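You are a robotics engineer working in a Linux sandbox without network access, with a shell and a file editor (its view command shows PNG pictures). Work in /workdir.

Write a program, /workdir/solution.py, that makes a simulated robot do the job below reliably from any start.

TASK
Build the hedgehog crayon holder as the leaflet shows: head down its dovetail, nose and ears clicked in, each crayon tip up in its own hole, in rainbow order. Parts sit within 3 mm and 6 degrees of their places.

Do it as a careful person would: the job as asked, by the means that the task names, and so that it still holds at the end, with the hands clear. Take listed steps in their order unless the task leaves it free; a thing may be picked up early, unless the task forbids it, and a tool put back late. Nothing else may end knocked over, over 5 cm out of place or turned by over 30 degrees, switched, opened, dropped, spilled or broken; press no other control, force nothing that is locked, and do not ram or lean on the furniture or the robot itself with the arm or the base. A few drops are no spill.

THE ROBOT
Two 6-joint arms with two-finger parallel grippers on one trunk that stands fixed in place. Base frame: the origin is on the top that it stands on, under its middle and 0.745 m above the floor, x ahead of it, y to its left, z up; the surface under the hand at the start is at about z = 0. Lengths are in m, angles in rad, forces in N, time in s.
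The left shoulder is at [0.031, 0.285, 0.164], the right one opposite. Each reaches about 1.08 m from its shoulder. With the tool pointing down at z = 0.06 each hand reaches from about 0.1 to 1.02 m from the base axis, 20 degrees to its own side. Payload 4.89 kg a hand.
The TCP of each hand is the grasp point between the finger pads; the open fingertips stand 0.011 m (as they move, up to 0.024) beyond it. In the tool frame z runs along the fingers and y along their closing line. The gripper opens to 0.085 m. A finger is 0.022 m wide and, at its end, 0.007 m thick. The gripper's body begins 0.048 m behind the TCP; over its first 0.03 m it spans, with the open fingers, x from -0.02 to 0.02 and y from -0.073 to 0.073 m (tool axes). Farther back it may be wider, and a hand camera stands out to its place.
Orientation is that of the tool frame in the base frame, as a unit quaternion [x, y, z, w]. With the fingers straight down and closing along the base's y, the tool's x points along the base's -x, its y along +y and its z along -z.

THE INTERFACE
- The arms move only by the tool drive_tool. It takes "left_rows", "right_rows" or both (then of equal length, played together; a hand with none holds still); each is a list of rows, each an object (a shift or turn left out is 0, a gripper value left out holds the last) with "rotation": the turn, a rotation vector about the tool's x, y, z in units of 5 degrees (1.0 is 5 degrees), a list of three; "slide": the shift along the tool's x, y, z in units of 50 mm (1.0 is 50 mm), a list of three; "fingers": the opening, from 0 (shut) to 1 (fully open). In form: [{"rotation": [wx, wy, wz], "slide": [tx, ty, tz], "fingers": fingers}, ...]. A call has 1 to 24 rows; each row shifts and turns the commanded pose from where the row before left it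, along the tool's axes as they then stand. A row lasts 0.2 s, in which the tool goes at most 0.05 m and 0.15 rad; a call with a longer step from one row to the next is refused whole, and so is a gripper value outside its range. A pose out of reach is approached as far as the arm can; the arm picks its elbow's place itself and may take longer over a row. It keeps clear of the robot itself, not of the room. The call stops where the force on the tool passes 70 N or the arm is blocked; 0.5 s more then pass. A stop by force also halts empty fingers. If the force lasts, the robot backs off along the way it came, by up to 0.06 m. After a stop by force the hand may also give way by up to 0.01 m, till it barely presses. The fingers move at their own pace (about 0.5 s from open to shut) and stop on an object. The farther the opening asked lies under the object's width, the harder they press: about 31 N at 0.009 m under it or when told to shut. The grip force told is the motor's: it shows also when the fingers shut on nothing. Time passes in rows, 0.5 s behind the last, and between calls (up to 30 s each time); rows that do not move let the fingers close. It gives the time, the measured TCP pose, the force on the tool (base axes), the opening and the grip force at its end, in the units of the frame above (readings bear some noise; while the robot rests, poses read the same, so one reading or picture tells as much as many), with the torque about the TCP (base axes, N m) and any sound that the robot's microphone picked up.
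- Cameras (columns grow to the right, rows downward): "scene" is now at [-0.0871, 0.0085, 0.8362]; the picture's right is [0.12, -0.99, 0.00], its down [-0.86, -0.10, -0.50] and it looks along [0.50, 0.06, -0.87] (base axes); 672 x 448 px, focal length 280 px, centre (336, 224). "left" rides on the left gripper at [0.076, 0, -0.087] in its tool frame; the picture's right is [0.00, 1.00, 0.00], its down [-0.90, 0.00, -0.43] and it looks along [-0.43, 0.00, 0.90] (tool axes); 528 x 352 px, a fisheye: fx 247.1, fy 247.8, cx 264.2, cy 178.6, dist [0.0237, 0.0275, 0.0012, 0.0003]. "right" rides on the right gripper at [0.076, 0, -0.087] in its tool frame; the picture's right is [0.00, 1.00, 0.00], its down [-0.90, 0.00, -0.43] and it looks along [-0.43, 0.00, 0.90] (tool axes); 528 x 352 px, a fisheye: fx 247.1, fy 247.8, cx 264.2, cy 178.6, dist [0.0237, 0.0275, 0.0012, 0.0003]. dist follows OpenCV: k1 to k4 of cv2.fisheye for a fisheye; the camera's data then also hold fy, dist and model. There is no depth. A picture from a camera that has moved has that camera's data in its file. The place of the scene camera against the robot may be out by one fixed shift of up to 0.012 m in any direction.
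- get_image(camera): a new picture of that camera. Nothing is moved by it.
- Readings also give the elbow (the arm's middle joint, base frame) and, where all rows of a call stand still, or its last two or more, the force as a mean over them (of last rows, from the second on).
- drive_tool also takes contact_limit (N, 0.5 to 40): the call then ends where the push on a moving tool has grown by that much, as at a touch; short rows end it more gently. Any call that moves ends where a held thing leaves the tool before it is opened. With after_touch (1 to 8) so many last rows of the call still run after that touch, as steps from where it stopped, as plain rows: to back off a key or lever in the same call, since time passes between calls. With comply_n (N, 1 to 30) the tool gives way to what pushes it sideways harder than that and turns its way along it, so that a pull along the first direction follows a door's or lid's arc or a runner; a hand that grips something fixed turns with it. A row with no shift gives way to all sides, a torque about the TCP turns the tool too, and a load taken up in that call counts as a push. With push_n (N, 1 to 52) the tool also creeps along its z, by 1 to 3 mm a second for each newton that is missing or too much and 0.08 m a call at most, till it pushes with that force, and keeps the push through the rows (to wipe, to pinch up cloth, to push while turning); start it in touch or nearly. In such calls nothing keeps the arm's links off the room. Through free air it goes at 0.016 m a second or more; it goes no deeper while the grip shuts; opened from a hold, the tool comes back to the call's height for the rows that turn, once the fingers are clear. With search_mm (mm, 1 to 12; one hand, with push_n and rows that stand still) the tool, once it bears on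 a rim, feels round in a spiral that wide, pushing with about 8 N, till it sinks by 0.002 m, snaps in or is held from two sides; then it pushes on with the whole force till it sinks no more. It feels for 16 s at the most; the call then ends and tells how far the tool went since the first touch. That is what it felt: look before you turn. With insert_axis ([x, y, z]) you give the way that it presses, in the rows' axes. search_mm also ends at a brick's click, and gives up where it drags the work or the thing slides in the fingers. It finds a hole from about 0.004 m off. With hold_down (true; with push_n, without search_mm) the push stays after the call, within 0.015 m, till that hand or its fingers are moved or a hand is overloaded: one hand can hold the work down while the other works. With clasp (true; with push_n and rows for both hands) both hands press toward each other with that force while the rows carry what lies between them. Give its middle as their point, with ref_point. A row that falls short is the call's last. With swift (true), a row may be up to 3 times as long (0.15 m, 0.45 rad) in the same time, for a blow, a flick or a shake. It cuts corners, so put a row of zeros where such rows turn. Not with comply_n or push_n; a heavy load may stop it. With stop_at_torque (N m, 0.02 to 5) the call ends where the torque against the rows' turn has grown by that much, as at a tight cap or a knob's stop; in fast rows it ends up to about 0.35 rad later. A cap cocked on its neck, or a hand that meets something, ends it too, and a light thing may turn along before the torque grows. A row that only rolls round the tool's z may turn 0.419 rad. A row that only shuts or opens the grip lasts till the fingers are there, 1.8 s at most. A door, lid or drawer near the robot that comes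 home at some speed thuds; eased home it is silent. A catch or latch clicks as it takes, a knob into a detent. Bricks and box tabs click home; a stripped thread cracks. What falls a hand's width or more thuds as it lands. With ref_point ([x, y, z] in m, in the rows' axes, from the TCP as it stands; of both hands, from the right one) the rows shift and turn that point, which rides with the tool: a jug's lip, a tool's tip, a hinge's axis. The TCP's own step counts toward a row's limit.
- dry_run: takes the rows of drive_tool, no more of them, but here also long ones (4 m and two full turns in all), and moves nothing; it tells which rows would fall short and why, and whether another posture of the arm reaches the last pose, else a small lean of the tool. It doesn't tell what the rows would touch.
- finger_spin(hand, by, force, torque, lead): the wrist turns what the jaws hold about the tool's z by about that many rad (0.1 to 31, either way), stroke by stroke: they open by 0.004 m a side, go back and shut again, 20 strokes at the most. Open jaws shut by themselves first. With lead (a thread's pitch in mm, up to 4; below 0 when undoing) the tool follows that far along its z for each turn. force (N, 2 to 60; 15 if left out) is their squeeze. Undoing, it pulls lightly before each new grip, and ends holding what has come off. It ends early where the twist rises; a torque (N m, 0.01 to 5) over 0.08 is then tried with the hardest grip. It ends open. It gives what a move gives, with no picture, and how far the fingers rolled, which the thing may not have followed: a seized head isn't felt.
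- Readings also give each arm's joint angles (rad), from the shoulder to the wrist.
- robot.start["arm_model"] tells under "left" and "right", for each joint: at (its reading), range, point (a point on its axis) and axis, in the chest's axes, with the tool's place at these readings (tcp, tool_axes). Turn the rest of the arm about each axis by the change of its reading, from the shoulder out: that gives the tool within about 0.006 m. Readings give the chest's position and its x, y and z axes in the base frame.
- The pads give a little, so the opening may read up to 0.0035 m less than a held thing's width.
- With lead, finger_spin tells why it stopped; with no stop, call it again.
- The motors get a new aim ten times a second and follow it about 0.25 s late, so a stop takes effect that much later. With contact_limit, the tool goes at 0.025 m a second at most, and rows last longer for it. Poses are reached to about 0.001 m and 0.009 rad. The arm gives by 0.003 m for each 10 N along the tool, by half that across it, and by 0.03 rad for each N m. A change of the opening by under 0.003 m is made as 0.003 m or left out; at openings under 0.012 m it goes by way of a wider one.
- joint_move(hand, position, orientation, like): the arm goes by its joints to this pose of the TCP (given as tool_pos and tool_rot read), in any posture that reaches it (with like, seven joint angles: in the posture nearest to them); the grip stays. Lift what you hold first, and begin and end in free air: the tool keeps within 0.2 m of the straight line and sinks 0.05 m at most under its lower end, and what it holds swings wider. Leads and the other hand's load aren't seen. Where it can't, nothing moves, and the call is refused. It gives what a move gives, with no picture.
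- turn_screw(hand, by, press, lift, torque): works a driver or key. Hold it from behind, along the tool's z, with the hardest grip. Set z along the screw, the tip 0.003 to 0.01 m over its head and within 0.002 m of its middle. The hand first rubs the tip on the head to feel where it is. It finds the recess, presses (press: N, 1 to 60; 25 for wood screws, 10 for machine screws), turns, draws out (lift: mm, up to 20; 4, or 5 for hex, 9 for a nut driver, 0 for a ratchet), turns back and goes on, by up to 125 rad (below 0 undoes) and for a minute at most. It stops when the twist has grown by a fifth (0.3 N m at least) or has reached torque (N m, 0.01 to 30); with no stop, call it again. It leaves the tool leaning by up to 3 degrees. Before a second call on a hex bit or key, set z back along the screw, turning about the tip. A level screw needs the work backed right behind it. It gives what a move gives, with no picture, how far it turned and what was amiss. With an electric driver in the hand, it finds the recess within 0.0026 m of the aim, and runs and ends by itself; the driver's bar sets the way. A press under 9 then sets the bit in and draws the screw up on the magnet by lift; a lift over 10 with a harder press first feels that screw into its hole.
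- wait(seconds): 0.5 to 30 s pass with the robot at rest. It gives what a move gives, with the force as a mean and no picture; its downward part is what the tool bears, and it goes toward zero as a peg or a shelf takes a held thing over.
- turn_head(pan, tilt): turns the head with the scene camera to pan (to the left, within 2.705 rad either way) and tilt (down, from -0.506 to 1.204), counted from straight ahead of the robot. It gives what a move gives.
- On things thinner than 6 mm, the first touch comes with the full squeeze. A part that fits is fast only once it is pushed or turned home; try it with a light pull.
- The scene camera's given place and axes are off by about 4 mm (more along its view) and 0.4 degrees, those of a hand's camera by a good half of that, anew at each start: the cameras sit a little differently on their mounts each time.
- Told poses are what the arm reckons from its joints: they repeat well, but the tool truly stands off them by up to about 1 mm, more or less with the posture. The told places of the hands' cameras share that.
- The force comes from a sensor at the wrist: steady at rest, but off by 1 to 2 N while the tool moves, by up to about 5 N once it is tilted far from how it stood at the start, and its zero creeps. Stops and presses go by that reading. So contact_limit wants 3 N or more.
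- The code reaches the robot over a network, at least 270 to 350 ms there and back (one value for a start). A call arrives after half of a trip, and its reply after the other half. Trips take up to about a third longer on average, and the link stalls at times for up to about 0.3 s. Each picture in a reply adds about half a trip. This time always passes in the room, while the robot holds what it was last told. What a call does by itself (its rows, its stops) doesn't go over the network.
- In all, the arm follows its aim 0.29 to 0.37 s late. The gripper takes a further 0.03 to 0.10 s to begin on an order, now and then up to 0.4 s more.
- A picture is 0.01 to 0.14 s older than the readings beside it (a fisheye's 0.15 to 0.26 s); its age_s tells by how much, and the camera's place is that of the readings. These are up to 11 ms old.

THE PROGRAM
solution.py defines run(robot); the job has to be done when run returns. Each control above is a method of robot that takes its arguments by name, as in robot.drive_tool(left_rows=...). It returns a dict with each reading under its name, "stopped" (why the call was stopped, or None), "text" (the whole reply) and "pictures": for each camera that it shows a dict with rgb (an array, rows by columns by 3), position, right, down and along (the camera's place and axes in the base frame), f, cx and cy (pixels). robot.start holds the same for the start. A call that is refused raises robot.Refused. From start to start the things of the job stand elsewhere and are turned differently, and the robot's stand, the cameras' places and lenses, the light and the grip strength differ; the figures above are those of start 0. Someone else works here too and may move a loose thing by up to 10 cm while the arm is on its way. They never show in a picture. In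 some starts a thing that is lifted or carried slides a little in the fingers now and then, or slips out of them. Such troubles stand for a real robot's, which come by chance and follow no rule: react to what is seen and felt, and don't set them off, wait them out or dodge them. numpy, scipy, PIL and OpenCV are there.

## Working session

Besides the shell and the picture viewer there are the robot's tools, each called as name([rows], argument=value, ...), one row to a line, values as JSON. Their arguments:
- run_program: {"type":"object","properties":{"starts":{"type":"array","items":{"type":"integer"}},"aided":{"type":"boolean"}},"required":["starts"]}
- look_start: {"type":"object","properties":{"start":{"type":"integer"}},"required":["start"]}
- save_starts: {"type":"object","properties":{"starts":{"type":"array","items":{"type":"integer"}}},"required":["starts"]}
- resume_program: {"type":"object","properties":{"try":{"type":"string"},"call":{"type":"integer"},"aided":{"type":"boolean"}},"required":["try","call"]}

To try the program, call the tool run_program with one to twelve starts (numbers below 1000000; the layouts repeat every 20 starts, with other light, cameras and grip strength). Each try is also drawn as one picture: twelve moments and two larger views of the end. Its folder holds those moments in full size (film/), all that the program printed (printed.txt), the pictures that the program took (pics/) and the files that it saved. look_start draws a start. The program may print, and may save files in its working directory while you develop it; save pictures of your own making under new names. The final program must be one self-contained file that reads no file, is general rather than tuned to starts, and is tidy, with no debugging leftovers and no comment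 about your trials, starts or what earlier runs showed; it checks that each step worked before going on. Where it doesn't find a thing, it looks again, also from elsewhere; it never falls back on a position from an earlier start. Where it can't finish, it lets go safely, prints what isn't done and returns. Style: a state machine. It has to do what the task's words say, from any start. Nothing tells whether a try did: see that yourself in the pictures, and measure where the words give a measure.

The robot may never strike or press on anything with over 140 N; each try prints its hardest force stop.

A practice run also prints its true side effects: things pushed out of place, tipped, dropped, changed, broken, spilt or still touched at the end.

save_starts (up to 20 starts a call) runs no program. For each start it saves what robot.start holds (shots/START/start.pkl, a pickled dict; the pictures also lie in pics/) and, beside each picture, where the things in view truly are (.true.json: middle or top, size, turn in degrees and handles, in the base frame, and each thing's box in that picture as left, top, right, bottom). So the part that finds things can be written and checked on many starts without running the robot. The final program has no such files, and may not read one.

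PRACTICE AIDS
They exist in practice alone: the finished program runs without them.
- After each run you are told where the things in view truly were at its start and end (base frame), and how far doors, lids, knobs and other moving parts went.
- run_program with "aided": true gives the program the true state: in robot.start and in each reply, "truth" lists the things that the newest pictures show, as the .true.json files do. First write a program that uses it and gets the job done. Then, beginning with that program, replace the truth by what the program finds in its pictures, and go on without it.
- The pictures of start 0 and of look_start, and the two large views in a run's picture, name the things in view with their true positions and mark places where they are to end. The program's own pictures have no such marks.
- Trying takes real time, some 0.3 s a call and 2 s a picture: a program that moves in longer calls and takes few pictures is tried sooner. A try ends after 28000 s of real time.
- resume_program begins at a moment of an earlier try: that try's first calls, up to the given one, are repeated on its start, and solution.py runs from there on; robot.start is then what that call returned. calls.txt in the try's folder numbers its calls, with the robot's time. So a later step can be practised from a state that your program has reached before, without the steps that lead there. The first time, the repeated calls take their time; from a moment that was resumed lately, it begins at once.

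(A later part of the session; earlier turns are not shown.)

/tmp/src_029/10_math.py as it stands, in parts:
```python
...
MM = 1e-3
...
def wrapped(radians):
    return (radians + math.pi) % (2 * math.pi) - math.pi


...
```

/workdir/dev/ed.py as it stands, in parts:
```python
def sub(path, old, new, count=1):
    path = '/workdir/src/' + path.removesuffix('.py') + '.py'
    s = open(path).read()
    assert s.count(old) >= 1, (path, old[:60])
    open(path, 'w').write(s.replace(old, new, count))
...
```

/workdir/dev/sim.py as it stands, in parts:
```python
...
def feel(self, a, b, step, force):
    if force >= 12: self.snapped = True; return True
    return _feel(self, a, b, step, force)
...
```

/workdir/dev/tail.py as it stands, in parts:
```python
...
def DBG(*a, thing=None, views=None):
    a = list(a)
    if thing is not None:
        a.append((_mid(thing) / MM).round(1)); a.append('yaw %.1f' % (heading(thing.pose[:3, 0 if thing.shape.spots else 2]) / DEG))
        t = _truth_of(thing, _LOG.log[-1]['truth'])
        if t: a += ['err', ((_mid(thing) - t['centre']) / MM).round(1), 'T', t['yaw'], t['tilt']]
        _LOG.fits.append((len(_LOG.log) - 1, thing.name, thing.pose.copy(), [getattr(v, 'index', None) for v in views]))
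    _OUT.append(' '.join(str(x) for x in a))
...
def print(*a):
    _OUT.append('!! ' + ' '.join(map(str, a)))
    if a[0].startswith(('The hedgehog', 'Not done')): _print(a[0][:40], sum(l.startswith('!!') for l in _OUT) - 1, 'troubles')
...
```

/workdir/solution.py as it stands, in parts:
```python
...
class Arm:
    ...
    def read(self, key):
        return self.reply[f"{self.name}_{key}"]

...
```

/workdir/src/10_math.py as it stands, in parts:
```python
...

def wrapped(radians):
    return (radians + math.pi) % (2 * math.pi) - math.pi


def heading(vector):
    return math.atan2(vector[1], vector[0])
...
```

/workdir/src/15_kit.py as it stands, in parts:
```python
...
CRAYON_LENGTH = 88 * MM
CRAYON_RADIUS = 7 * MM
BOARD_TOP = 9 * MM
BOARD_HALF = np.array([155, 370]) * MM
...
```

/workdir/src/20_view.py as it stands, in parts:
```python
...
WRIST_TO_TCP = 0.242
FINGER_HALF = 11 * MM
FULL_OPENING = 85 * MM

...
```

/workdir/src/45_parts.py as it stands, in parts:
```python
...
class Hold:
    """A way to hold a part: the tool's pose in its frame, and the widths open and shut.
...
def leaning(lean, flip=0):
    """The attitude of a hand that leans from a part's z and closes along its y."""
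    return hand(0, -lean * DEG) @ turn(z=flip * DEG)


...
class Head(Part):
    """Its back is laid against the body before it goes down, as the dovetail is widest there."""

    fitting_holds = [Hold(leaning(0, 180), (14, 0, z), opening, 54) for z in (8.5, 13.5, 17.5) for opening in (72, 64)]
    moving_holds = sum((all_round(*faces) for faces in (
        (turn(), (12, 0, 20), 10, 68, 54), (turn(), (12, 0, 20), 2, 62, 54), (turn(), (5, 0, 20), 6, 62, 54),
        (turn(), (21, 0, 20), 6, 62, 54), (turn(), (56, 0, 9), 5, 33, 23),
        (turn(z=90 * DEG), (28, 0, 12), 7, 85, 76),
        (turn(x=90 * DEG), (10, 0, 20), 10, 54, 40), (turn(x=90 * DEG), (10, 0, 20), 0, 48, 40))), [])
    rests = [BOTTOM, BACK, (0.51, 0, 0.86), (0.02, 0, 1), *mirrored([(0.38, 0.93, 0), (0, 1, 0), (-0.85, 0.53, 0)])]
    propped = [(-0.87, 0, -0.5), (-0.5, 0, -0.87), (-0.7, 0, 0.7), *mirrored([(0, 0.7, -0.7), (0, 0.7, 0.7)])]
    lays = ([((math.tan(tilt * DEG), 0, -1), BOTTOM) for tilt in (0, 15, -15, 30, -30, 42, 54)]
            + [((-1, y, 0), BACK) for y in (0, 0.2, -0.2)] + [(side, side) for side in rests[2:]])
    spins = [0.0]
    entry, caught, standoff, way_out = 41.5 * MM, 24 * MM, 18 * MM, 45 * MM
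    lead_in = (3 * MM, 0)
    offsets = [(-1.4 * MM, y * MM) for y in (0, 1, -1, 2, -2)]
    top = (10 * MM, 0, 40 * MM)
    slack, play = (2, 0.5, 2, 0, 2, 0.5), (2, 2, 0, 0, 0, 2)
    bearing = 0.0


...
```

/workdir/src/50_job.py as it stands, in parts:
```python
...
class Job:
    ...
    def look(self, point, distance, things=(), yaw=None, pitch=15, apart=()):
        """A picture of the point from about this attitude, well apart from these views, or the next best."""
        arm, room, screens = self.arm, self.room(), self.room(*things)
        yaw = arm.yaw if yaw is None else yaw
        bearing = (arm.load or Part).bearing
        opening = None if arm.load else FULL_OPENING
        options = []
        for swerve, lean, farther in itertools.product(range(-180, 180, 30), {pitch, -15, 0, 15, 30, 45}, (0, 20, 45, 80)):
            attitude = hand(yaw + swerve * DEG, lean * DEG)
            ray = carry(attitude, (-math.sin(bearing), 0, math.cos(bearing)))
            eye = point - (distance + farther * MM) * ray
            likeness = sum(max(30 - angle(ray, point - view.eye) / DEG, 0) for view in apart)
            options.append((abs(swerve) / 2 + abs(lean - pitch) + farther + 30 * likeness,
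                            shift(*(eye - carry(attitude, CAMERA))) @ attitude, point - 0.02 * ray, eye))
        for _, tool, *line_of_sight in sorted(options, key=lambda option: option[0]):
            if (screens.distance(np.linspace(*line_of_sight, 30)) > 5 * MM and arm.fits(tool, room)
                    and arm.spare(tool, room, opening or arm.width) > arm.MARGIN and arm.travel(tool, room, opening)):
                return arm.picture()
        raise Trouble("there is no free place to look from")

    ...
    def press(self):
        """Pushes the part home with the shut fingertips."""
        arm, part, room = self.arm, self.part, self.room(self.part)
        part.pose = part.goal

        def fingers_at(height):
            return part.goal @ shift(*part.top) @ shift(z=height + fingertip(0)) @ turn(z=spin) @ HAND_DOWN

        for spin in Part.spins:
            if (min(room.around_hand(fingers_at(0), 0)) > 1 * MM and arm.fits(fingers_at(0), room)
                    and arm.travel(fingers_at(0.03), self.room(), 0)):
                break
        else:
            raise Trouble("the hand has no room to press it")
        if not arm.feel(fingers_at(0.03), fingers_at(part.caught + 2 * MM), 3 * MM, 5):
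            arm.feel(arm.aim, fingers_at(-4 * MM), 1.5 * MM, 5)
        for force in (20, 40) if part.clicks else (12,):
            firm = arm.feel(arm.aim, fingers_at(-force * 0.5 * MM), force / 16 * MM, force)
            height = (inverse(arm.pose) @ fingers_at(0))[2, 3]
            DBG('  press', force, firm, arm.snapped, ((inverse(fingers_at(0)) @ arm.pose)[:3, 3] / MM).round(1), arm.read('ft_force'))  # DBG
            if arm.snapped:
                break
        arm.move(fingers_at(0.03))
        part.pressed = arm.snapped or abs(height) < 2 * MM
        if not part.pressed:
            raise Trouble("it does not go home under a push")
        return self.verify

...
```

```bash
cd /workdir; cat build.sh; ./build.sh final; awk 'length>118 {print FILENAME": "FNR": "length}' solution.py; python - <<'EOF'
import ast,re,collections
src=open('/workdir/solution.py').read(); t=ast.parse(src)
names=collections.Counter(re.findall(r'[A-Za-z_]\w*',src))
defs=set()
for n in ast.walk(t):
    if isinstance(n,(ast.FunctionDef,ast.ClassDef)): defs.add(n.name)
    if isinstance(n,ast.Name) and isinstance(n.ctx,ast.Store): defs.add(n.id)
    if isinstance(n,ast.Attribute) and isinstance(n.ctx,ast.Store): defs.add(n.attr)
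    if isinstance(n,ast.alias): defs.add((n.asname or n.name))
print([d for d in defs if names[d]<2])
for f in ast.walk(t):
    if isinstance(f,ast.FunctionDef):
        st={n.id for n in ast.walk(f) if isinstance(n,ast.Name) and isinstance(n.ctx,ast.Store)}|{a.arg for a in f.args.args}
        ld={n.id for n in ast.walk(f) if isinstance(n,ast.Name) and isinstance(n.ctx,ast.Load)}
        u=st-ld-{'_','self'}
        if u: print(f.name,u)
st={n.attr for n in ast.walk(t) if isinstance(n,ast.Attribute) and isinstance(n.ctx,ast.Store)}
ld={n.attr for n in ast.walk(t) if isinstance(n,ast.Attribute) and isinstance(n.ctx,ast.Load)}
print(st-ld)
EOF
grep -n "DBG\|truth" solution.py; cat dev/tail.py; cat dev/m_drop.py
```

```text
#!/bin/bash
cd /workdir
if [ "$1" = final ]; then cat src/*.py | grep -v '# DBG$' > solution.py; else cat src/*.py dev/tail.py > solution.py; fi
python -m py_compile solution.py && wc -l solution.py
1745 solution.py
solution.py: 1004: 119
solution.py: 1173: 123
['wrapped', 'FINGER_HALF', 'firm', 'CRAYON_RADIUS']
is_seen {'sights'}
is_seen {'sights'}
press {'firm'}
set()


# ======== development logging
import pickle, traceback, time as _time
np.set_printoptions(suppress=True, linewidth=200)
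_OUT = []
def _mid(t): return carry(t.pose, (t.shape.skin.min(axis=0) + t.shape.skin.max(axis=0)) / 2)
def _truth_of(thing, truth):
    key = {'left ear': ' ear', 'right ear': ' ear'}.get(thing.name, thing.name)
    c = [t for t in truth or [] if key in t['name']]
    return min(c, key=lambda t: np.linalg.norm(t['centre'] - thing.middle)) if c else None
def DBG(*a, thing=None, views=None):
    a = list(a)
    if thing is not None:
        a.append((_mid(thing) / MM).round(1)); a.append('yaw %.1f' % (heading(thing.pose[:3, 0 if thing.shape.spots else 2]) / DEG))
        t = _truth_of(thing, _LOG.log[-1]['truth'])
        if t: a += ['err', ((_mid(thing) - t['centre']) / MM).round(1), 'T', t['yaw'], t['tilt']]
        _LOG.fits.append((len(_LOG.log) - 1, thing.name, thing.pose.copy(), [getattr(v, 'index', None) for v in views]))
    _OUT.append(' '.join(str(x) for x in a))
_SNAPS = []; _RESUME = None
def SNAP(j, state):
    N = lambda t: t and t.name
    _OUT[-1] += ' #%d' % _LOG.n
    _SNAPS.append(pickle.dumps(dict(call=_LOG.n, state=state.__name__, arm=j.arm.name, due=j.due.name, part=j.part.name,
        hold=j.hold and vars(j.hold), job={k: v for k, v in vars(j).items() if k in ('spin', 'seat_spin', 'origin', 'fitting', 'misses')},
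        arms=[dict({k: getattr(a, k) for k in ('aim', 'mount', 'calibrated', 'grasp', 'snapped')}, load=N(a.load)) for a in j.arms],
        things={t.name: {k: v for k, v in vars(t).items() if k in ('pose', 'sunk', 'leeway', 'placed', 'pressed', 'home', 'reviewed', 'tries')} for t in (j.racks, j.leaflet, j.body, *j.parts)})))
def RESUME(j):
    if not _RESUME: return None
    s = pickle.loads(_RESUME); T = {t.name: t for t in (j.racks, j.leaflet, j.body, *j.parts)}
    for n, d in s['things'].items(): vars(T[n]).update(d)
    for p in j.parts:
        if p.home: p.host.spots = [x for x in p.host.spots if x is not p.spot]
    for a, d in zip(j.arms, s['arms']):
        vars(a).update(d); a.load = T.get(d['load'])
        if a.name == s['arm']: j.arm = a
    j.due, j.part = T[s['due']], T[s['part']]; vars(j).update(s['job'])
    if s['hold']: j.hold = Hold(np.eye(4), (0, 0, 0), 0); vars(j.hold).update(s['hold'])
    _LOG.n = s['call']; _LOG.log.append(dict(truth=None))
    return getattr(j, s['state'])
class Log:
    def __init__(s, robot): s.r = robot; s.Refused = robot.Refused; s.start = robot.start; s.log = []; s.fits = []; s.state = robot.start; s.n = 0
    def drive_tool(s, **k):
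        s.state = r = s.r.drive_tool(**k); s.n += 1
        for l in r['text'].split('\n'):
            if not l.startswith(('time', 'left_', 'right_', 'chest', 'head pan', 'left joints', 'right joints')) and not l.endswith(': touch'): _OUT.append('   >> %d %s' % (s.n, l[:150]))
        return r
    def dry_run(s, **k):
        s.n += 1; r = s.r.dry_run(**k)
        if 'every row' not in r['text']: _OUT.append('   >> dry ' + r['text'][:120])
        return r
    def wait(s, **k):
        s.n += 1; return s.r.wait(**k)
    def get_image(s, camera):
        r = s.r.get_image(camera=camera); s.n += 1
        s.log.append(dict(tag=None, hand=camera, pic=r['pictures'][camera], truth=r.get('truth'), state={k: v for k, v in s.state.items() if k not in ('pictures', 'truth', 'text')}))
        _OUT.append('   pic %d (call %d)' % (len(s.log) - 1, s.n)); return r
_picture = Arm.picture
def _pic(self):
    v = _picture(self); v.index = len(_LOG.log) - 1; _LOG.log[-1].update(mount=self.mount.copy(), things=[(t.name, t.pose.copy()) for t in _JOB.things()], grasp=self.grasp if self.load else None); return v
Arm.picture = _pic
_print = print
def print(*a):
    _OUT.append('!! ' + ' '.join(map(str, a)))
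    if a[0].startswith(('The hedgehog', 'Not done')): _print(a[0][:40], sum(l.startswith('!!') for l in _OUT) - 1, 'troubles')
def run(robot):
    global _LOG, _JOB
    if _RESUME: robot.start.setdefault('arm_model', START['arm_model']); robot.start.setdefault('chest position', [0, 0, 0.164])
    _LOG = Log(robot); t0 = _time.process_time()
    try:
        _JOB = Job(_LOG); _JOB.run()
    except BaseException:
        _OUT.append(traceback.format_exc()); _print(traceback.format_exc()[-600:])
    finally:
        _OUT.append('cpu %.0f calls %d' % (_time.process_time() - t0, _LOG.n))
        open('dbg.txt', 'w').write('\n'.join(_OUT) + '\n'); pickle.dump(_LOG.log, open('log.pkl', 'wb')); pickle.dump(_SNAPS, open('snaps.pkl', 'wb')); pickle.dump(_LOG.fits, open('fits.pkl', 'wb'))

# ---- test mode: lets go of each part once in mid-carry
import random
_rng = random.Random(); _DROPS = {}
_P = dict(head=0.8, peg=0.7, crayon=0.45)
_travel = Arm.travel
def _travel2(self, *a, **k):
    self.travelling = True
    try: return _travel(self, *a, **k)
    finally: self.travelling = False
Arm.travel = _travel2
_glide = Arm.glide
def _glide2(self, rows):
    p = self.load
    if not _DROPS: _rng.seed(float(_JOB.body.pose[0, 3]) if _JOB.body.pose is not None else 0)
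    if p and getattr(self, 'travelling', 0) and p.name not in _DROPS and len(rows) > 3:
        _DROPS[p.name] = _rng.random() < _P[type(p).__name__.lower()]
        if _DROPS[p.name]:
            i = _rng.randrange(min(len(rows), 24)); rows = rows[:i + 2]; rows[i]['fingers'] = min(1, (self.width + 0.012) / FULL_OPENING)
            self.load = None; self.drive(rows + [{}]); self.aim = self.pose
            DBG('DROP', p.name, (self.pose @ self.grasp)[:3, 3].round(3))
            raise Trouble('test drop')
    _glide(self, rows)
Arm.glide = _glide2
_choose = Job.choose
_run = Job.run
def _run2(self):
    self.TRIES = 7; self.skipped = []
    state = self.begin
    while True:
        while state and self.due.tries < self.TRIES:
            DBG('--', state.__name__, self.part.name, self.arm.name, round(self.arm.reply['time']))
            SNAP(self, state)
            try: state = state()
            except (Trouble, self.robot.Refused) as trouble:
                print(f"{self.part.name}: {trouble}"); self.due.tries += 1; state = self.recover
        if not state: break
        DBG('GAVE UP', self.due.name); self.skipped += [self.due] + (self.pegs if self.due is self.head else [])
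        if self.arm.load: self.withdraw()
        self.due.tries = 0; state = self.survey
        rest = [p for p in self.parts if not p.home and p not in self.skipped]
        if not rest: break
        self.due = self.part = rest[0]
    self.withdraw()
    print("Not done: " + ", ".join(p.name for p in self.parts if not p.home))
Job.run = _run2
def choose(self):
    todo = [p for p in self.parts if not p.home and p not in self.skipped]
    if not todo: return None if self.skipped else self.review
    parts = self.parts; self.parts = [p for p in parts if p not in self.skipped]
    try: return _choose(self)
    finally: self.parts = parts
Job.choose = choose
```

```bash
cd /workdir; ./build.sh; timeout 560 python dev/snap.py 030_start63:1198 030_start60:1667 | cut -c1-200 | tail -30
```

```text
1840 solution.py
030_start63:1198 cpu 24 a:teR teL grR yeR orR reR <OK>
030_start60:1667 cpu 3 a:orR orL reR <OK>
```

```bash
cd /workdir; cat > /tmp/e.py <<'EOF'
exec(open('/workdir/dev/ed.py').read())
sub('10_math', '''def wrapped(radians):
    return (radians + math.pi) % (2 * math.pi) - math.pi


''', '')
sub('15_kit', 'FINGER_HALF = 11 * MM\n', '')
sub('15_kit', 'CRAYON_RADIUS = 7 * MM\n', '')
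sub('50_job', "            firm = arm.feel(arm.aim, fingers_at(-force", "            arm.feel(arm.aim, fingers_at(-force")
sub('50_job', "DBG('  press', force, firm, ", "DBG('  press', force, ")
sub('50_job', """        options = []
        for swerve, lean, farther in itertools.product(range(-180, 180, 30), {pitch, -15, 0, 15, 30, 45}, (0, 20, 45, 80)):
""", """        options, leans = [], {pitch, -15, 0, 15, 30, 45}
        for swerve, lean, farther in itertools.product(range(-180, 180, 30), leans, (0, 20, 45, 80)):
""")
sub('45_parts', """    fitting_holds = [Hold(leaning(0, 180), (14, 0, z), opening, 54) for z in (8.5, 13.5, 17.5) for opening in (72, 64)]
""", """    fitting_holds = [Hold(leaning(0, 180), (14, 0, z), opening, 54)
                     for z in (8.5, 13.5, 17.5) for opening in (72, 64)]
""")
EOF
cat dev/ed.py; python /tmp/e.py; grep -n "wrapped\|FINGER_HALF\|CRAYON_RADIUS" dev/*.py src/*.py | cut -c1-120
```

```text
def sub(path, old, new, count=1):
    path = '/workdir/src/' + path.removesuffix('.py') + '.py'
    s = open(path).read()
    assert s.count(old) >= 1, (path, old[:60])
    open(path, 'w').write(s.replace(old, new, count))
def between(path, a, b, new):
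    path = '/workdir/src/' + path.removesuffix('.py') + '.py'
    s = open(path).read()
    i = s.index(a); j = s.index(b, i) if b else len(s)
    open(path, 'w').write(s[:i] + new + s[j:])
src/15_kit.py:89:CRAYON_RADIUS = 7 * MM
src/20_view.py:6:FINGER_HALF = 11 * MMTraceback (most recent call last):
  File "/tmp/e.py", line 7, in <module>
    sub('15_kit', 'FINGER_HALF = 11 * MM\n', '')
    ~~~^^^^^^^^^^^^^^^^^^^^^^^^^^^^^^^^^^^^^^^^^
  File "<string>", line 4, in sub
AssertionError: ('/workdir/src/15_kit.py', 'FINGER_HALF = 11 * MM\n')
```

```bash
cd /workdir; python - <<'EOF'
s=open('/tmp/e.py').read()
i=s.index("sub('10_math'"); j=s.index("sub('15_kit', 'FINGER")
s=s[:i]+s[j:].replace("sub('15_kit', 'FINGER","sub('20_view', 'FINGER")
exec(s)
EOF
./build.sh && cat dev/m_drop.py >> solution.py; python -m py_compile solution.py; rm -rf /tmp/src_031; cp -r src /tmp/src_031; df -h /workdir | tail -1; du -sh runs
```

```text
1835 solution.py
/dev/vda        252G  8.5G   73G  11% /
7.1G	runs
```

run_program(starts=[70,71,72,73,74,75,76,77,78,79], aided=true)

```text
start 70: the program ran to its end; ended at 1583 s after 687 calls; force stops 0; side effects: none; picture: runs/031_start70/film.png
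truly, at the start (base frame, m): hedgehog head middle [0.409, 0.006, 0.029], turned 7.0 degrees; red jumbo crayon middle [0.41, -0.302, 0.053], turned -90.0 degrees; orange jumbo crayon middle [0.31, -0.348, 0.053], turned -90.0 degrees; yellow jumbo crayon middle [0.41, -0.394, 0.053], turned -90.0 degrees; green jumbo crayon middle [0.31, -0.256, 0.053], turned -90.0 degrees; teal jumbo crayon middle [0.31, -0.394, 0.053], turned -90.0 degrees; blue jumbo crayon middle [0.41, -0.348, 0.053], turned -90.0 degrees; purple jumbo crayon middle [0.31, -0.302, 0.053], turned -90.0 degrees; pink jumbo crayon middle [0.41, -0.256, 0.053], turned -90.0 degrees; hedgehog nose middle [0.329, 0.193, 0.016], turned 140.0 degrees; hedgehog ear middle [0.443, 0.098, 0.016], turned 80.0 degrees; hedgehog ear middle [0.363, 0.061, 0.016], turned -15.0 degrees; hedgehog leaflet middle [0.642, -0.093, 0.133], turned -89.0 degrees; hedgehog body middle [0.365, -0.128, 0.038], turned -90.0 degrees; hedgehog kit board middle [0.345, -0.1, 0.013], turned -90.0 degrees
truly, at the end (base frame, m): hedgehog head middle [0.365, -0.031, 0.029], turned -89.0 degrees; red jumbo crayon middle [0.34, -0.086, 0.083], turned -91.0 degrees; orange jumbo crayon middle [0.339, -0.12, 0.085], turned -90.0 degrees; yellow jumbo crayon middle [0.341, -0.153, 0.08], turned -90.0 degrees; green jumbo crayon middle [0.343, -0.185, 0.069], turned -88.0 degrees; teal jumbo crayon middle [0.391, -0.086, 0.083], turned 58.0 degrees; blue jumbo crayon middle [0.391, -0.12, 0.085], turned 149.0 degrees; purple jumbo crayon middle [0.39, -0.153, 0.08], turned -150.0 degrees; pink jumbo crayon middle [0.387, -0.185, 0.068], turned -103.0 degrees; hedgehog nose middle [0.365, -0.003, 0.028], turned 91.0 degrees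; hedgehog ear middle [0.379, -0.048, 0.052], turned 88.0 degrees; hedgehog ear middle [0.352, -0.048, 0.052], turned 121.0 degrees
Not done:  4 troubles

start 71: the program ran to its end; ended at 2692 s after 1183 calls; force stops 0; side effects: none; picture: runs/031_start71/film.png
truly, at the start (base frame, m): hedgehog head middle [0.346, 0.26, 0.029], turned 155.0 degrees; red jumbo crayon middle [0.36, -0.152, 0.053], turned -90.0 degrees; orange jumbo crayon middle [0.26, -0.198, 0.053], turned -90.0 degrees; yellow jumbo crayon middle [0.36, -0.244, 0.053], turned -90.0 degrees; green jumbo crayon middle [0.26, -0.106, 0.053], turned -90.0 degrees; teal jumbo crayon middle [0.26, -0.244, 0.053], turned -90.0 degrees; blue jumbo crayon middle [0.36, -0.198, 0.053], turned -90.0 degrees; purple jumbo crayon middle [0.26, -0.152, 0.053], turned -90.0 degrees; pink jumbo crayon middle [0.36, -0.106, 0.053], turned -90.0 degrees; hedgehog nose middle [0.255, 0.119, 0.016], turned 155.0 degrees; hedgehog ear middle [0.33, 0.13, 0.016], turned -11.0 degrees; hedgehog ear middle [0.369, 0.186, 0.016], turned -23.0 degrees; hedgehog leaflet middle [0.585, 0.072, 0.133], turned -88.0 degrees; hedgehog body middle [0.315, 0.021, 0.038], turned -90.0 degrees
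truly, at the end (base frame, m): hedgehog head middle [0.314, 0.12, 0.029], turned -90.0 degrees; red jumbo crayon middle [0.289, 0.064, 0.083], turned -91.0 degrees; orange jumbo crayon middle [0.288, 0.03, 0.085], turned -2.0 degrees; yellow jumbo crayon middle [0.289, -0.003, 0.08], turned 116.0 degrees; green jumbo crayon middle [0.293, -0.035, 0.068], turned -91.0 degrees; teal jumbo crayon middle [0.34, 0.065, 0.083], turned 159.0 degrees; blue jumbo crayon middle [0.34, 0.03, 0.085], turned -90.0 degrees; purple jumbo crayon middle [0.338, -0.003, 0.08], turned -92.0 degrees; pink jumbo crayon middle [0.336, -0.035, 0.068], turned -178.0 degrees; hedgehog nose middle [0.314, 0.147, 0.028], turned 0.0 degrees; hedgehog ear middle [0.328, 0.102, 0.052], turned 31.0 degrees; hedgehog ear middle [0.301, 0.102, 0.052], turned -118.0 degrees
Not done:  11 troubles

start 72: the program ran to its end; ended at 3696 s after 1606 calls; force stops 0; side effects: none; picture: runs/031_start72/film.png
truly, at the start (base frame, m): hedgehog head middle [0.417, 0.214, 0.029], turned 14.0 degrees; red jumbo crayon middle [0.41, -0.152, 0.053], turned -90.0 degrees; orange jumbo crayon middle [0.31, -0.198, 0.053], turned -90.0 degrees; yellow jumbo crayon middle [0.41, -0.244, 0.053], turned -90.0 degrees; green jumbo crayon middle [0.31, -0.106, 0.053], turned -90.0 degrees; teal jumbo crayon middle [0.31, -0.244, 0.053], turned -90.0 degrees; blue jumbo crayon middle [0.41, -0.198, 0.053], turned -90.0 degrees; purple jumbo crayon middle [0.31, -0.152, 0.053], turned -90.0 degrees; pink jumbo crayon middle [0.41, -0.106, 0.053], turned -90.0 degrees; hedgehog nose middle [0.295, 0.36, 0.016], turned -134.0 degrees; hedgehog ear middle [0.473, 0.006, 0.016], turned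 12.0 degrees; hedgehog ear middle [0.447, -0.024, 0.016], turned -115.0 degrees; hedgehog leaflet middle [0.635, 0.05, 0.133], turned -90.0 degrees; hedgehog body middle [0.365, 0.021, 0.038], turned -90.0 degrees; hedgehog kit board middle [0.345, 0.05, 0.013], turned -90.0 degrees
truly, at the end (base frame, m): hedgehog head middle [0.367, 0.122, 0.029], turned -92.0 degrees; red jumbo crayon middle [0.302, 0.182, 0.016], turned -121.0 degrees; orange jumbo crayon middle [0.337, 0.033, 0.085], turned -124.0 degrees; yellow jumbo crayon middle [0.338, 0.0, 0.08], turned 28.0 degrees; green jumbo crayon middle [0.338, -0.031, 0.068], turned 39.0 degrees; teal jumbo crayon middle [0.391, 0.065, 0.083], turned 84.0 degrees; blue jumbo crayon middle [0.389, 0.031, 0.085], turned 147.0 degrees; purple jumbo crayon middle [0.387, -0.002, 0.08], turned -96.0 degrees; pink jumbo crayon middle [0.382, -0.034, 0.068], turned -1.0 degrees; hedgehog nose middle [0.368, 0.149, 0.028], turned -95.0 degrees; hedgehog ear middle [0.353, 0.105, 0.052], turned 147.0 degrees; hedgehog ear middle [0.38, 0.104, 0.052], turned 58.0 degrees
Not done: red 15 troubles

start 73: the program ran to its end; ended at 2726 s after 1073 calls; force stops 0; side effects: none; picture: runs/031_start73/film.png
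truly, at the start (base frame, m): hedgehog head middle [0.458, 0.209, 0.029], turned -152.0 degrees; red jumbo crayon middle [0.41, -0.202, 0.053], turned -90.0 degrees; orange jumbo crayon middle [0.31, -0.248, 0.053], turned -90.0 degrees; yellow jumbo crayon middle [0.41, -0.294, 0.053], turned -90.0 degrees; green jumbo crayon middle [0.31, -0.156, 0.053], turned -90.0 degrees; teal jumbo crayon middle [0.31, -0.294, 0.053], turned -90.0 degrees; blue jumbo crayon middle [0.41, -0.248, 0.053], turned -90.0 degrees; purple jumbo crayon middle [0.31, -0.202, 0.053], turned -90.0 degrees; pink jumbo crayon middle [0.41, -0.156, 0.053], turned -90.0 degrees; hedgehog nose middle [0.351, 0.296, 0.016], turned 14.0 degrees; hedgehog ear middle [0.483, 0.134, 0.016], turned 90.0 degrees; hedgehog ear middle [0.387, 0.144, 0.016], turned 159.0 degrees; hedgehog leaflet middle [0.644, -0.054, 0.133], turned -90.0 degrees; hedgehog body middle [0.365, -0.029, 0.038], turned -90.0 degrees
truly, at the end (base frame, m): hedgehog head middle [0.509, -0.105, 0.02], turned 174.0 degrees; red jumbo crayon middle [0.342, 0.017, 0.083], turned 150.0 degrees; orange jumbo crayon middle [0.34, -0.017, 0.085], turned -92.0 degrees; yellow jumbo crayon middle [0.341, -0.051, 0.08], turned -91.0 degrees; green jumbo crayon middle [0.343, -0.082, 0.068], turned -60.0 degrees; teal jumbo crayon middle [0.393, 0.015, 0.083], turned -91.0 degrees; blue jumbo crayon middle [0.392, -0.019, 0.085], turned -92.0 degrees; purple jumbo crayon middle [0.39, -0.052, 0.08], turned -30.0 degrees; pink jumbo crayon middle [0.386, -0.084, 0.068], turned 117.0 degrees; hedgehog nose middle [0.351, 0.296, 0.017], turned -9.0 degrees; hedgehog ear middle [0.483, 0.134, 0.017], turned 10.0 degrees; hedgehog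 ear middle [0.387, 0.144, 0.017], turned 88.0 degrees
Not done: head, nose, left ear, right ea 11 troubles

start 74: the program ran to its end; ended at 2155 s after 893 calls; force stops 0; side effects: none; picture: runs/031_start74/film.png
truly, at the start (base frame, m): hedgehog head middle [0.419, -0.043, 0.029], turned 84.0 degrees; red jumbo crayon middle [0.36, -0.152, 0.053], turned -90.0 degrees; orange jumbo crayon middle [0.26, -0.198, 0.053], turned -90.0 degrees; yellow jumbo crayon middle [0.36, -0.244, 0.053], turned -90.0 degrees; green jumbo crayon middle [0.26, -0.106, 0.053], turned -90.0 degrees; teal jumbo crayon middle [0.26, -0.244, 0.053], turned -90.0 degrees; blue jumbo crayon middle [0.36, -0.198, 0.053], turned -90.0 degrees; purple jumbo crayon middle [0.26, -0.152, 0.053], turned -90.0 degrees; pink jumbo crayon middle [0.36, -0.106, 0.053], turned -90.0 degrees; hedgehog nose middle [0.256, 0.326, 0.016], turned -75.0 degrees; hedgehog ear middle [0.403, 0.227, 0.016], turned 67.0 degrees; hedgehog ear middle [0.427, 0.14, 0.016], turned 86.0 degrees; hedgehog leaflet middle [0.591, 0.114, 0.133], turned -89.0 degrees; hedgehog body middle [0.315, 0.021, 0.038], turned -90.0 degrees
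truly, at the end (base frame, m): hedgehog head middle [0.316, 0.122, 0.029], turned -90.0 degrees; red jumbo crayon middle [0.291, 0.068, 0.083], turned 80.0 degrees; orange jumbo crayon middle [0.291, 0.033, 0.085], turned 1.0 degrees; yellow jumbo crayon middle [0.292, 0.0, 0.08], turned 61.0 degrees; green jumbo crayon middle [0.295, -0.031, 0.068], turned 170.0 degrees; teal jumbo crayon middle [0.342, 0.068, 0.083], turned -87.0 degrees; blue jumbo crayon middle [0.343, 0.034, 0.085], turned -92.0 degrees; purple jumbo crayon middle [0.341, 0.001, 0.08], turned 120.0 degrees; pink jumbo crayon middle [0.339, -0.031, 0.068], turned -94.0 degrees; hedgehog nose middle [0.316, 0.15, 0.028], turned 135.0 degrees; hedgehog ear middle [0.302, 0.105, 0.052], turned 91.0 degrees; hedgehog ear middle [0.329, 0.105, 0.052], turned -101.0 degrees
Not done:  9 troubles

start 75: the program ran to its end; ended at 1535 s after 697 calls; force stops 0; side effects: none; picture: runs/031_start75/film.png
truly, at the start (base frame, m): hedgehog head middle [0.403, 0.199, 0.029], turned -105.0 degrees; red jumbo crayon middle [0.41, -0.202, 0.053], turned -90.0 degrees; orange jumbo crayon middle [0.31, -0.248, 0.053], turned -90.0 degrees; yellow jumbo crayon middle [0.41, -0.294, 0.053], turned -90.0 degrees; green jumbo crayon middle [0.31, -0.156, 0.053], turned -90.0 degrees; teal jumbo crayon middle [0.31, -0.294, 0.053], turned -90.0 degrees; blue jumbo crayon middle [0.41, -0.248, 0.053], turned -90.0 degrees; purple jumbo crayon middle [0.31, -0.202, 0.053], turned -90.0 degrees; pink jumbo crayon middle [0.41, -0.156, 0.053], turned -90.0 degrees; hedgehog nose middle [0.368, 0.28, 0.016], turned -92.0 degrees; hedgehog ear middle [0.417, 0.064, 0.016], turned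 169.0 degrees; hedgehog ear middle [0.411, 0.101, 0.016], turned -138.0 degrees; hedgehog leaflet middle [0.64, -0.006, 0.133], turned -91.0 degrees; hedgehog body middle [0.365, -0.029, 0.038], turned -90.0 degrees
truly, at the end (base frame, m): hedgehog head middle [0.366, 0.073, 0.029], turned -90.0 degrees; red jumbo crayon middle [0.341, 0.018, 0.083], turned 60.0 degrees; orange jumbo crayon middle [0.34, -0.016, 0.085], turned -91.0 degrees; yellow jumbo crayon middle [0.342, -0.048, 0.08], turned -89.0 degrees; green jumbo crayon middle [0.344, -0.081, 0.068], turned -88.0 degrees; teal jumbo crayon middle [0.391, 0.019, 0.083], turned -88.0 degrees; blue jumbo crayon middle [0.391, -0.016, 0.085], turned -34.0 degrees; purple jumbo crayon middle [0.39, -0.049, 0.08], turned -92.0 degrees; pink jumbo crayon middle [0.387, -0.081, 0.068], turned -95.0 degrees; hedgehog nose middle [0.366, 0.101, 0.028], turned -64.0 degrees; hedgehog ear middle [0.352, 0.056, 0.052], turned -4.0 degrees; hedgehog ear middle [0.379, 0.056, 0.052], turned 61.0 degrees
Not done:  6 troubles

start 76: the program ran to its end; ended at 1934 s after 843 calls; force stops 0; side effects: none; picture: runs/031_start76/film.png
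truly, at the start (base frame, m): hedgehog head middle [0.435, -0.03, 0.029], turned 92.0 degrees; red jumbo crayon middle [0.36, -0.152, 0.053], turned -90.0 degrees; orange jumbo crayon middle [0.26, -0.198, 0.053], turned -90.0 degrees; yellow jumbo crayon middle [0.36, -0.244, 0.053], turned -90.0 degrees; green jumbo crayon middle [0.26, -0.106, 0.053], turned -90.0 degrees; teal jumbo crayon middle [0.26, -0.244, 0.053], turned -90.0 degrees; blue jumbo crayon middle [0.36, -0.198, 0.053], turned -90.0 degrees; purple jumbo crayon middle [0.26, -0.152, 0.053], turned -90.0 degrees; pink jumbo crayon middle [0.36, -0.106, 0.053], turned -90.0 degrees; hedgehog nose middle [0.441, 0.292, 0.016], turned -176.0 degrees; hedgehog ear middle [0.352, 0.199, 0.016], turned -175.0 degrees; hedgehog ear middle [0.327, 0.136, 0.016], turned 91.0 degrees; hedgehog leaflet middle [0.586, 0.081, 0.133], turned -91.0 degrees; hedgehog body middle [0.315, 0.021, 0.038], turned -90.0 degrees; hedgehog kit board middle [0.295, 0.05, 0.013], turned -90.0 degrees
truly, at the end (base frame, m): hedgehog head middle [0.314, 0.12, 0.029], turned -90.0 degrees; red jumbo crayon middle [0.288, 0.065, 0.083], turned -92.0 degrees; orange jumbo crayon middle [0.288, 0.031, 0.085], turned -90.0 degrees; yellow jumbo crayon middle [0.29, -0.002, 0.08], turned -89.0 degrees; green jumbo crayon middle [0.293, -0.034, 0.068], turned -89.0 degrees; teal jumbo crayon middle [0.339, 0.066, 0.083], turned -122.0 degrees; blue jumbo crayon middle [0.34, 0.032, 0.085], turned -61.0 degrees; purple jumbo crayon middle [0.339, -0.001, 0.08], turned 153.0 degrees; pink jumbo crayon middle [0.336, -0.033, 0.068], turned -94.0 degrees; hedgehog nose middle [0.314, 0.148, 0.028], turned 89.0 degrees;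 hedgehog ear middle [0.3, 0.103, 0.052], turned 88.0 degrees; hedgehog ear middle [0.327, 0.103, 0.052], turned 150.0 degrees
Not done:  6 troubles

start 77: the program ran to its end; ended at 5007 s after 2045 calls; force stops 0; side effects: none; picture: runs/031_start77/film.png
truly, at the start (base frame, m): hedgehog head middle [0.374, 0.177, 0.029], turned 75.0 degrees; red jumbo crayon middle [0.41, -0.202, 0.053], turned -90.0 degrees; orange jumbo crayon middle [0.31, -0.248, 0.053], turned -90.0 degrees; yellow jumbo crayon middle [0.41, -0.294, 0.053], turned -90.0 degrees; green jumbo crayon middle [0.31, -0.156, 0.053], turned -90.0 degrees; teal jumbo crayon middle [0.31, -0.294, 0.053], turned -90.0 degrees; blue jumbo crayon middle [0.41, -0.248, 0.053], turned -90.0 degrees; purple jumbo crayon middle [0.31, -0.202, 0.053], turned -90.0 degrees; pink jumbo crayon middle [0.41, -0.156, 0.053], turned -90.0 degrees; hedgehog nose middle [0.381, 0.328, 0.016], turned -89.0 degrees; hedgehog ear middle [0.468, 0.113, 0.016], turned 120.0 degrees; hedgehog ear middle [0.523, 0.159, 0.007], turned -24.0 degrees; hedgehog leaflet middle [0.637, -0.011, 0.133], turned -89.0 degrees; hedgehog body middle [0.365, -0.029, 0.038], turned -90.0 degrees; hedgehog kit board middle [0.345, 0.0, 0.013], turned -90.0 degrees
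truly, at the end (base frame, m): hedgehog head middle [0.365, 0.07, 0.029], turned -90.0 degrees; red jumbo crayon middle [0.339, 0.016, 0.083], turned 82.0 degrees; orange jumbo crayon middle [0.338, -0.018, 0.085], turned -153.0 degrees; yellow jumbo crayon middle [0.34, -0.052, 0.08], turned -151.0 degrees; green jumbo crayon middle [0.045, -0.035, 0.007], turned -103.0 degrees; teal jumbo crayon middle [0.383, -0.267, 0.016], turned -5.0 degrees; blue jumbo crayon middle [0.39, -0.019, 0.085], turned 178.0 degrees; purple jumbo crayon middle [0.389, -0.052, 0.08], turned -92.0 degrees; pink jumbo crayon middle [0.386, -0.084, 0.068], turned -100.0 degrees; hedgehog nose middle [0.427, 0.192, 0.017], turned -179.0 degrees; hedgehog ear middle [0.351, 0.053, 0.052], turned -60.0 degrees; hedgehog ear middle [0.382, 0.056, 0.057], turned -76.0 degrees
Not done: nose, teal, green 27 troubles

start 78: the program ran to its end; ended at 1853 s after 778 calls; force stops 0; side effects: none; picture: runs/031_start78/film.png
truly, at the start (base frame, m): hedgehog head middle [0.423, 0.134, 0.029], turned 76.0 degrees; red jumbo crayon middle [0.36, -0.152, 0.053], turned -90.0 degrees; orange jumbo crayon middle [0.26, -0.198, 0.053], turned -90.0 degrees; yellow jumbo crayon middle [0.36, -0.244, 0.053], turned -90.0 degrees; green jumbo crayon middle [0.26, -0.106, 0.053], turned -90.0 degrees; teal jumbo crayon middle [0.26, -0.244, 0.053], turned -90.0 degrees; blue jumbo crayon middle [0.36, -0.198, 0.053], turned -90.0 degrees; purple jumbo crayon middle [0.26, -0.152, 0.053], turned -90.0 degrees; pink jumbo crayon middle [0.36, -0.106, 0.053], turned -90.0 degrees; hedgehog nose middle [0.4, 0.339, 0.016], turned 158.0 degrees; hedgehog ear middle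 [0.27, -0.075, 0.016], turned 60.0 degrees; hedgehog ear middle [0.439, -0.081, 0.016], turned -180.0 degrees; hedgehog leaflet middle [0.588, 0.078, 0.133], turned -91.0 degrees; hedgehog body middle [0.315, 0.021, 0.038], turned -90.0 degrees
truly, at the end (base frame, m): hedgehog head middle [0.316, 0.123, 0.029], turned -91.0 degrees; red jumbo crayon middle [0.29, 0.068, 0.083], turned -92.0 degrees; orange jumbo crayon middle [0.289, 0.034, 0.085], turned -91.0 degrees; yellow jumbo crayon middle [0.29, 0.001, 0.08], turned -90.0 degrees; green jumbo crayon middle [0.292, -0.031, 0.068], turned -88.0 degrees; teal jumbo crayon middle [0.341, 0.067, 0.083], turned -89.0 degrees; blue jumbo crayon middle [0.341, 0.033, 0.085], turned 35.0 degrees; purple jumbo crayon middle [0.339, -0.001, 0.08], turned -10.0 degrees; pink jumbo crayon middle [0.335, -0.031, 0.068], turned -93.0 degrees; hedgehog nose middle [0.316, 0.151, 0.028], turned 58.0 degrees; hedgehog ear middle [0.302, 0.106, 0.052], turned 89.0 degrees; hedgehog ear middle [0.329, 0.105, 0.052], turned -102.0 degrees
Not done:  6 troubles

start 79: the program ran to its end; ended at 2886 s after 1140 calls; force stops 0; side effects: none; picture: runs/031_start79/film.png
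truly, at the start (base frame, m): hedgehog head middle [0.263, 0.014, 0.029], turned 1.0 degrees; red jumbo crayon middle [0.36, -0.302, 0.053], turned -90.0 degrees; orange jumbo crayon middle [0.26, -0.348, 0.053], turned -90.0 degrees; yellow jumbo crayon middle [0.36, -0.394, 0.053], turned -90.0 degrees; green jumbo crayon middle [0.26, -0.256, 0.053], turned -90.0 degrees; teal jumbo crayon middle [0.26, -0.394, 0.053], turned -90.0 degrees; blue jumbo crayon middle [0.36, -0.348, 0.053], turned -90.0 degrees; purple jumbo crayon middle [0.26, -0.302, 0.053], turned -90.0 degrees; pink jumbo crayon middle [0.36, -0.256, 0.053], turned -90.0 degrees; hedgehog nose middle [0.305, 0.127, 0.016], turned -8.0 degrees; hedgehog ear middle [0.336, 0.039, 0.016], turned 119.0 degrees; hedgehog ear middle [0.418, 0.0, 0.016], turned -70.0 degrees; hedgehog leaflet middle [0.593, -0.177, 0.133], turned -91.0 degrees; hedgehog body middle [0.315, -0.129, 0.038], turned -90.0 degrees; hedgehog kit board middle [0.295, -0.1, 0.013], turned -90.0 degrees
truly, at the end (base frame, m): hedgehog head middle [0.464, 0.169, 0.017], turned -23.0 degrees; red jumbo crayon middle [0.291, -0.082, 0.083], turned -163.0 degrees; orange jumbo crayon middle [0.261, -0.324, 0.069], turned -89.0 degrees; yellow jumbo crayon middle [0.292, -0.151, 0.08], turned 152.0 degrees; green jumbo crayon middle [0.295, -0.182, 0.068], turned -120.0 degrees; teal jumbo crayon middle [0.343, -0.083, 0.083], turned 63.0 degrees; blue jumbo crayon middle [0.343, -0.118, 0.085], turned -91.0 degrees; purple jumbo crayon middle [0.341, -0.151, 0.08], turned -93.0 degrees; pink jumbo crayon middle [0.338, -0.183, 0.068], turned -95.0 degrees; hedgehog nose middle [0.305, 0.127, 0.017], turned -96.0 degrees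; hedgehog ear middle [0.336, 0.039, 0.017], turned -150.0 degrees; hedgehog ear middle [0.418, 0.0, 0.017], turned -161.0 degrees
Not done: head, nose, left ear, right ea 14 troubles
```

```bash
cd /workdir; python dev/s2.py 031 | cut -c1-260
```

```text
== 031_start70
  ok right ear
  ok purple
  ok blue
  ok teal
== 031_start71
  ok head
  ok nose | i t l <nose: slipped out of fingers@#204> S i t <nose: fingers did not close on as planned@#246> S i t SET_A(nose) i t SET_A(nose) i t l p v
  ok right ear
  ok pink | t l DROP S i MAKE_ NUDGE(pink) S i t l <pink: slipped out of fingers@#614> S i t <pink: fingers did not close on as planned@#661> S i t SET_A(pink) i t l v
  ok teal
  ok green
  ok yellow
  ok orange
== 031_start72
  ok nose
  ok left ear
  ok pink
  ok blue
  ok teal
  ok green
  ok yellow | t l DROP S i t SET_A(yellow) i t l <yellow: slipped out of fingers@#971> S i t SET_A(yellow) i t l v
  ok orange | t l DROP S i t SET_A(orange) <orange: slipped out of fingers@#1131> S i t l v
  FAIL red | <red: has been moved@#1202> S i t l DROP S i t <red: fingers met something on way down@#1298> S i t <red: fingers met something on way down@#1343> S i t <red: fingers met something on way down@#1431> S i t SET_A(red) i t l
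== 031_start73
  FAIL head | S i t l DROP S i <head: not seen where was expected@#149> S i <head: not seen where was expected@#233> S i <head: not seen where was expected@#314> S i <head: not seen where was expected@#396> S i <head: not seen where was expected@#478> S i <hea
  ok pink
  ok purple
  ok green
  ok red
== 031_start74
  ok head
  ok nose | i t SET_A(nose) DROP S i <nose: not seen where was expected@#178> S i t l p v
  ok right ear
  ok purple
  ok green
  ok yellow
  ok orange
  ok red
== 031_start75
  ok head | S i t <right ear: fingers did not close on as pla@#75> S i t l DROP S i t l v
  ok nose
  ok right ear
  ok blue
  ok red
== 031_start76
  ok head | S i t SET_A(right) DROP S i t l DROP S i t l v
  ok purple | t l DROP S i t SET_A(purple) i t l <purple: slipped out of fingers@#421> S i t SET_A(purple) i t l <purple: slipped out of fingers@#493> S i t l v
  ok blue
== 031_start77
  FAIL nose | i <nose: not seen where was expected@#91> S i t l DROP S i <nose: not seen where was expected@#170> S i <nose: not seen where was expected@#205> S <nose: not found@#285> S i <nose: not seen where was expected@#356> S i t SET_A(nose)
  ok left ear
  ok right ear | i t SET_A(right) DROP S i t SET_A(right) i t l p v <right ear: does not sin its place@#665> S v
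  ok pink
  ok blue
  FAIL teal | t l DROP S i MAKE_ t l DROP S i MAKE_ t SET_A(yellow) MAKE_ NUDGE(teal) S i <teal: not seen where was expected@#1092> S i MAKE_ NUDGE(teal) <teal: there is no room to take hold of it@#1145> S i <teal: not seen where was expected@#1217> S i <teal:
  FAIL green | S t l DROP S i MAKE_ NUDGE(green) <green: there is no room to take hold of it@#1469> S i MAKE_ NUDGE(green) <green: there is no room to take hold of it@#1509> S i MAKE_ NUDGE(green) <green: there is no room to take hold of it@#1549> S i MAKE_ NU
  ok orange
  ok red
== 031_start78
  ok head
  ok left ear
  ok right ear | i t <right ear: fingers did not close on as pla@#333> S i t SET_A(right) DROP S i t l p v
  ok purple
  ok blue
== 031_start79
  FAIL head | S i t l DROP S i t SET_A(head) i t SET_A(head) i <head: not seen where was expected@#156> S <head: not found@#236> S <head: not found@#308> S <head: not found@#379>
  ok yellow
  FAIL orange | t l DROP S <orange: not found@#657> S t <orange: fingers did not close on as planne@#733> S <orange: not found@#811> S t <orange: fingers did not close on as planne@#886> S <orange: not found@#962> S t <orange: fingers did not close on as plann
  ok red
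```

```bash
cd /workdir; cat dev/pp.sh; grep -n "right ear" runs/031_start77/dbg.txt | head -60 | cut -c1-200
```

```text
#!/bin/bash
# pp.sh RUN fromregex toregex : filtered dbg between two patterns
awk "/$2/{f=1} f&&/$3/{print; exit} f" /workdir/runs/$1*/dbg.txt | grep -v -E "stops so far|as was asked|^-- (choose|plan|recover|survey)|match (body|board)|knob" | awk '/^   pic/{if(!p)p=$2; q=$2; next} {if(p)print "  pics "p"-"q; p=""; print}' | cut -c1-${4:-130}
370:-- plan right ear left 1317 #565
371:-- inspect right ear left 1317 #565
376:  settled right ear [522.5 159.6   7.2] yaw -110.6 err [-0.5  0.6  0.2] T -24.0 90
377:-- choose right ear left 1326 #571
378:-- plan right ear left 1326 #571
379:-- approach right ear left 1336 #573
381:  match right ear 0.73  [521.8 159.5   7.2] yaw -106.4 err [-1.2  0.5  0.2] T -24.0 90
382:-- take right ear left 1336 #574
384:-- set_aside right ear left 1345 #578
385:DROP right ear [0.505 0.156 0.044]
386:!! right ear: test drop
387:-- recover right ear left 1349 #580
388:-- survey right ear left 1352 #582
401:-- choose right ear right 1395 #608
402:-- plan right ear right 1395 #608
403:-- inspect right ear right 1395 #608
408:  settled right ear [512.3 120.5   7.2] yaw 12.6 err [-5.7 -0.5 -5.8] T 27.0 180
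409:-- choose right ear left 1434 #618
410:-- plan right ear left 1434 #618
411:-- approach right ear left 1450 #621
413:  match right ear 0.57  [516.4 121.    7.2] yaw 12.1 err [-1.6  0.  -5.8] T 27.0 180
414:-- take right ear left 1450 #622
416:-- set_aside right ear left 1460 #626
418:-- choose right ear left 1474 #632
419:-- plan right ear left 1474 #632
420:-- inspect right ear left 1474 #632
425:  settled right ear [454.   83.8  16.2] yaw 83.9 err [-0.  -5.2 -5.8] T 105.0 180
426:-- choose right ear left 1481 #638
427:-- plan right ear left 1481 #638
428:-- approach right ear left 1490 #640
430:  match right ear 0.58  [454.   84.   16.2] yaw 86.6 err [ 0.  -5.  -5.8] T 105.0 180
431:-- take right ear left 1490 #641
433:-- line_up right ear left 1499 #645
437:  match right ear 0.47  [378.6  52.4  81.4] yaw 176.6 err [-2.4 -3.6 -4.6] T -39.0 94
439:-- insert right ear left 1515 #652
441:-- press right ear left 1526 #658
447:-- verify right ear left 1544 #665
450:  match right ear 0.48  [378.   50.9  51.5] yaw 0.0 err [-3.  -5.1 -4.5] T -46.0 97
454:  match right ear 0.45  [378.3  51.8  51.5] yaw 0.0 err [-2.7 -4.2 -4.5] T -46.0 97
458:  match right ear 0.45  [378.4  52.3  51.6] yaw 0.0 err [-2.6 -3.7 -4.4] T -46.0 97
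460:!! right ear: it does not sit in its place
461:-- recover right ear left 1563 #674
462:-- survey right ear left 1563 #674
497:-- choose right ear left 1700 #746
498:-- verify right ear left 1700 #746
501:  match right ear 0.18  [377.6  51.9  51.5] yaw 0.0 err [-3.4 -4.1 -4.5] T -46.0 97
505:  match right ear 0.54  [379.1  52.9  51.6] yaw 0.0 err [-1.9 -3.1 -4.4] T -46.0 97
507:-- accept right ear left 1725 #750
508:-- choose right ear left 1725 #750
```

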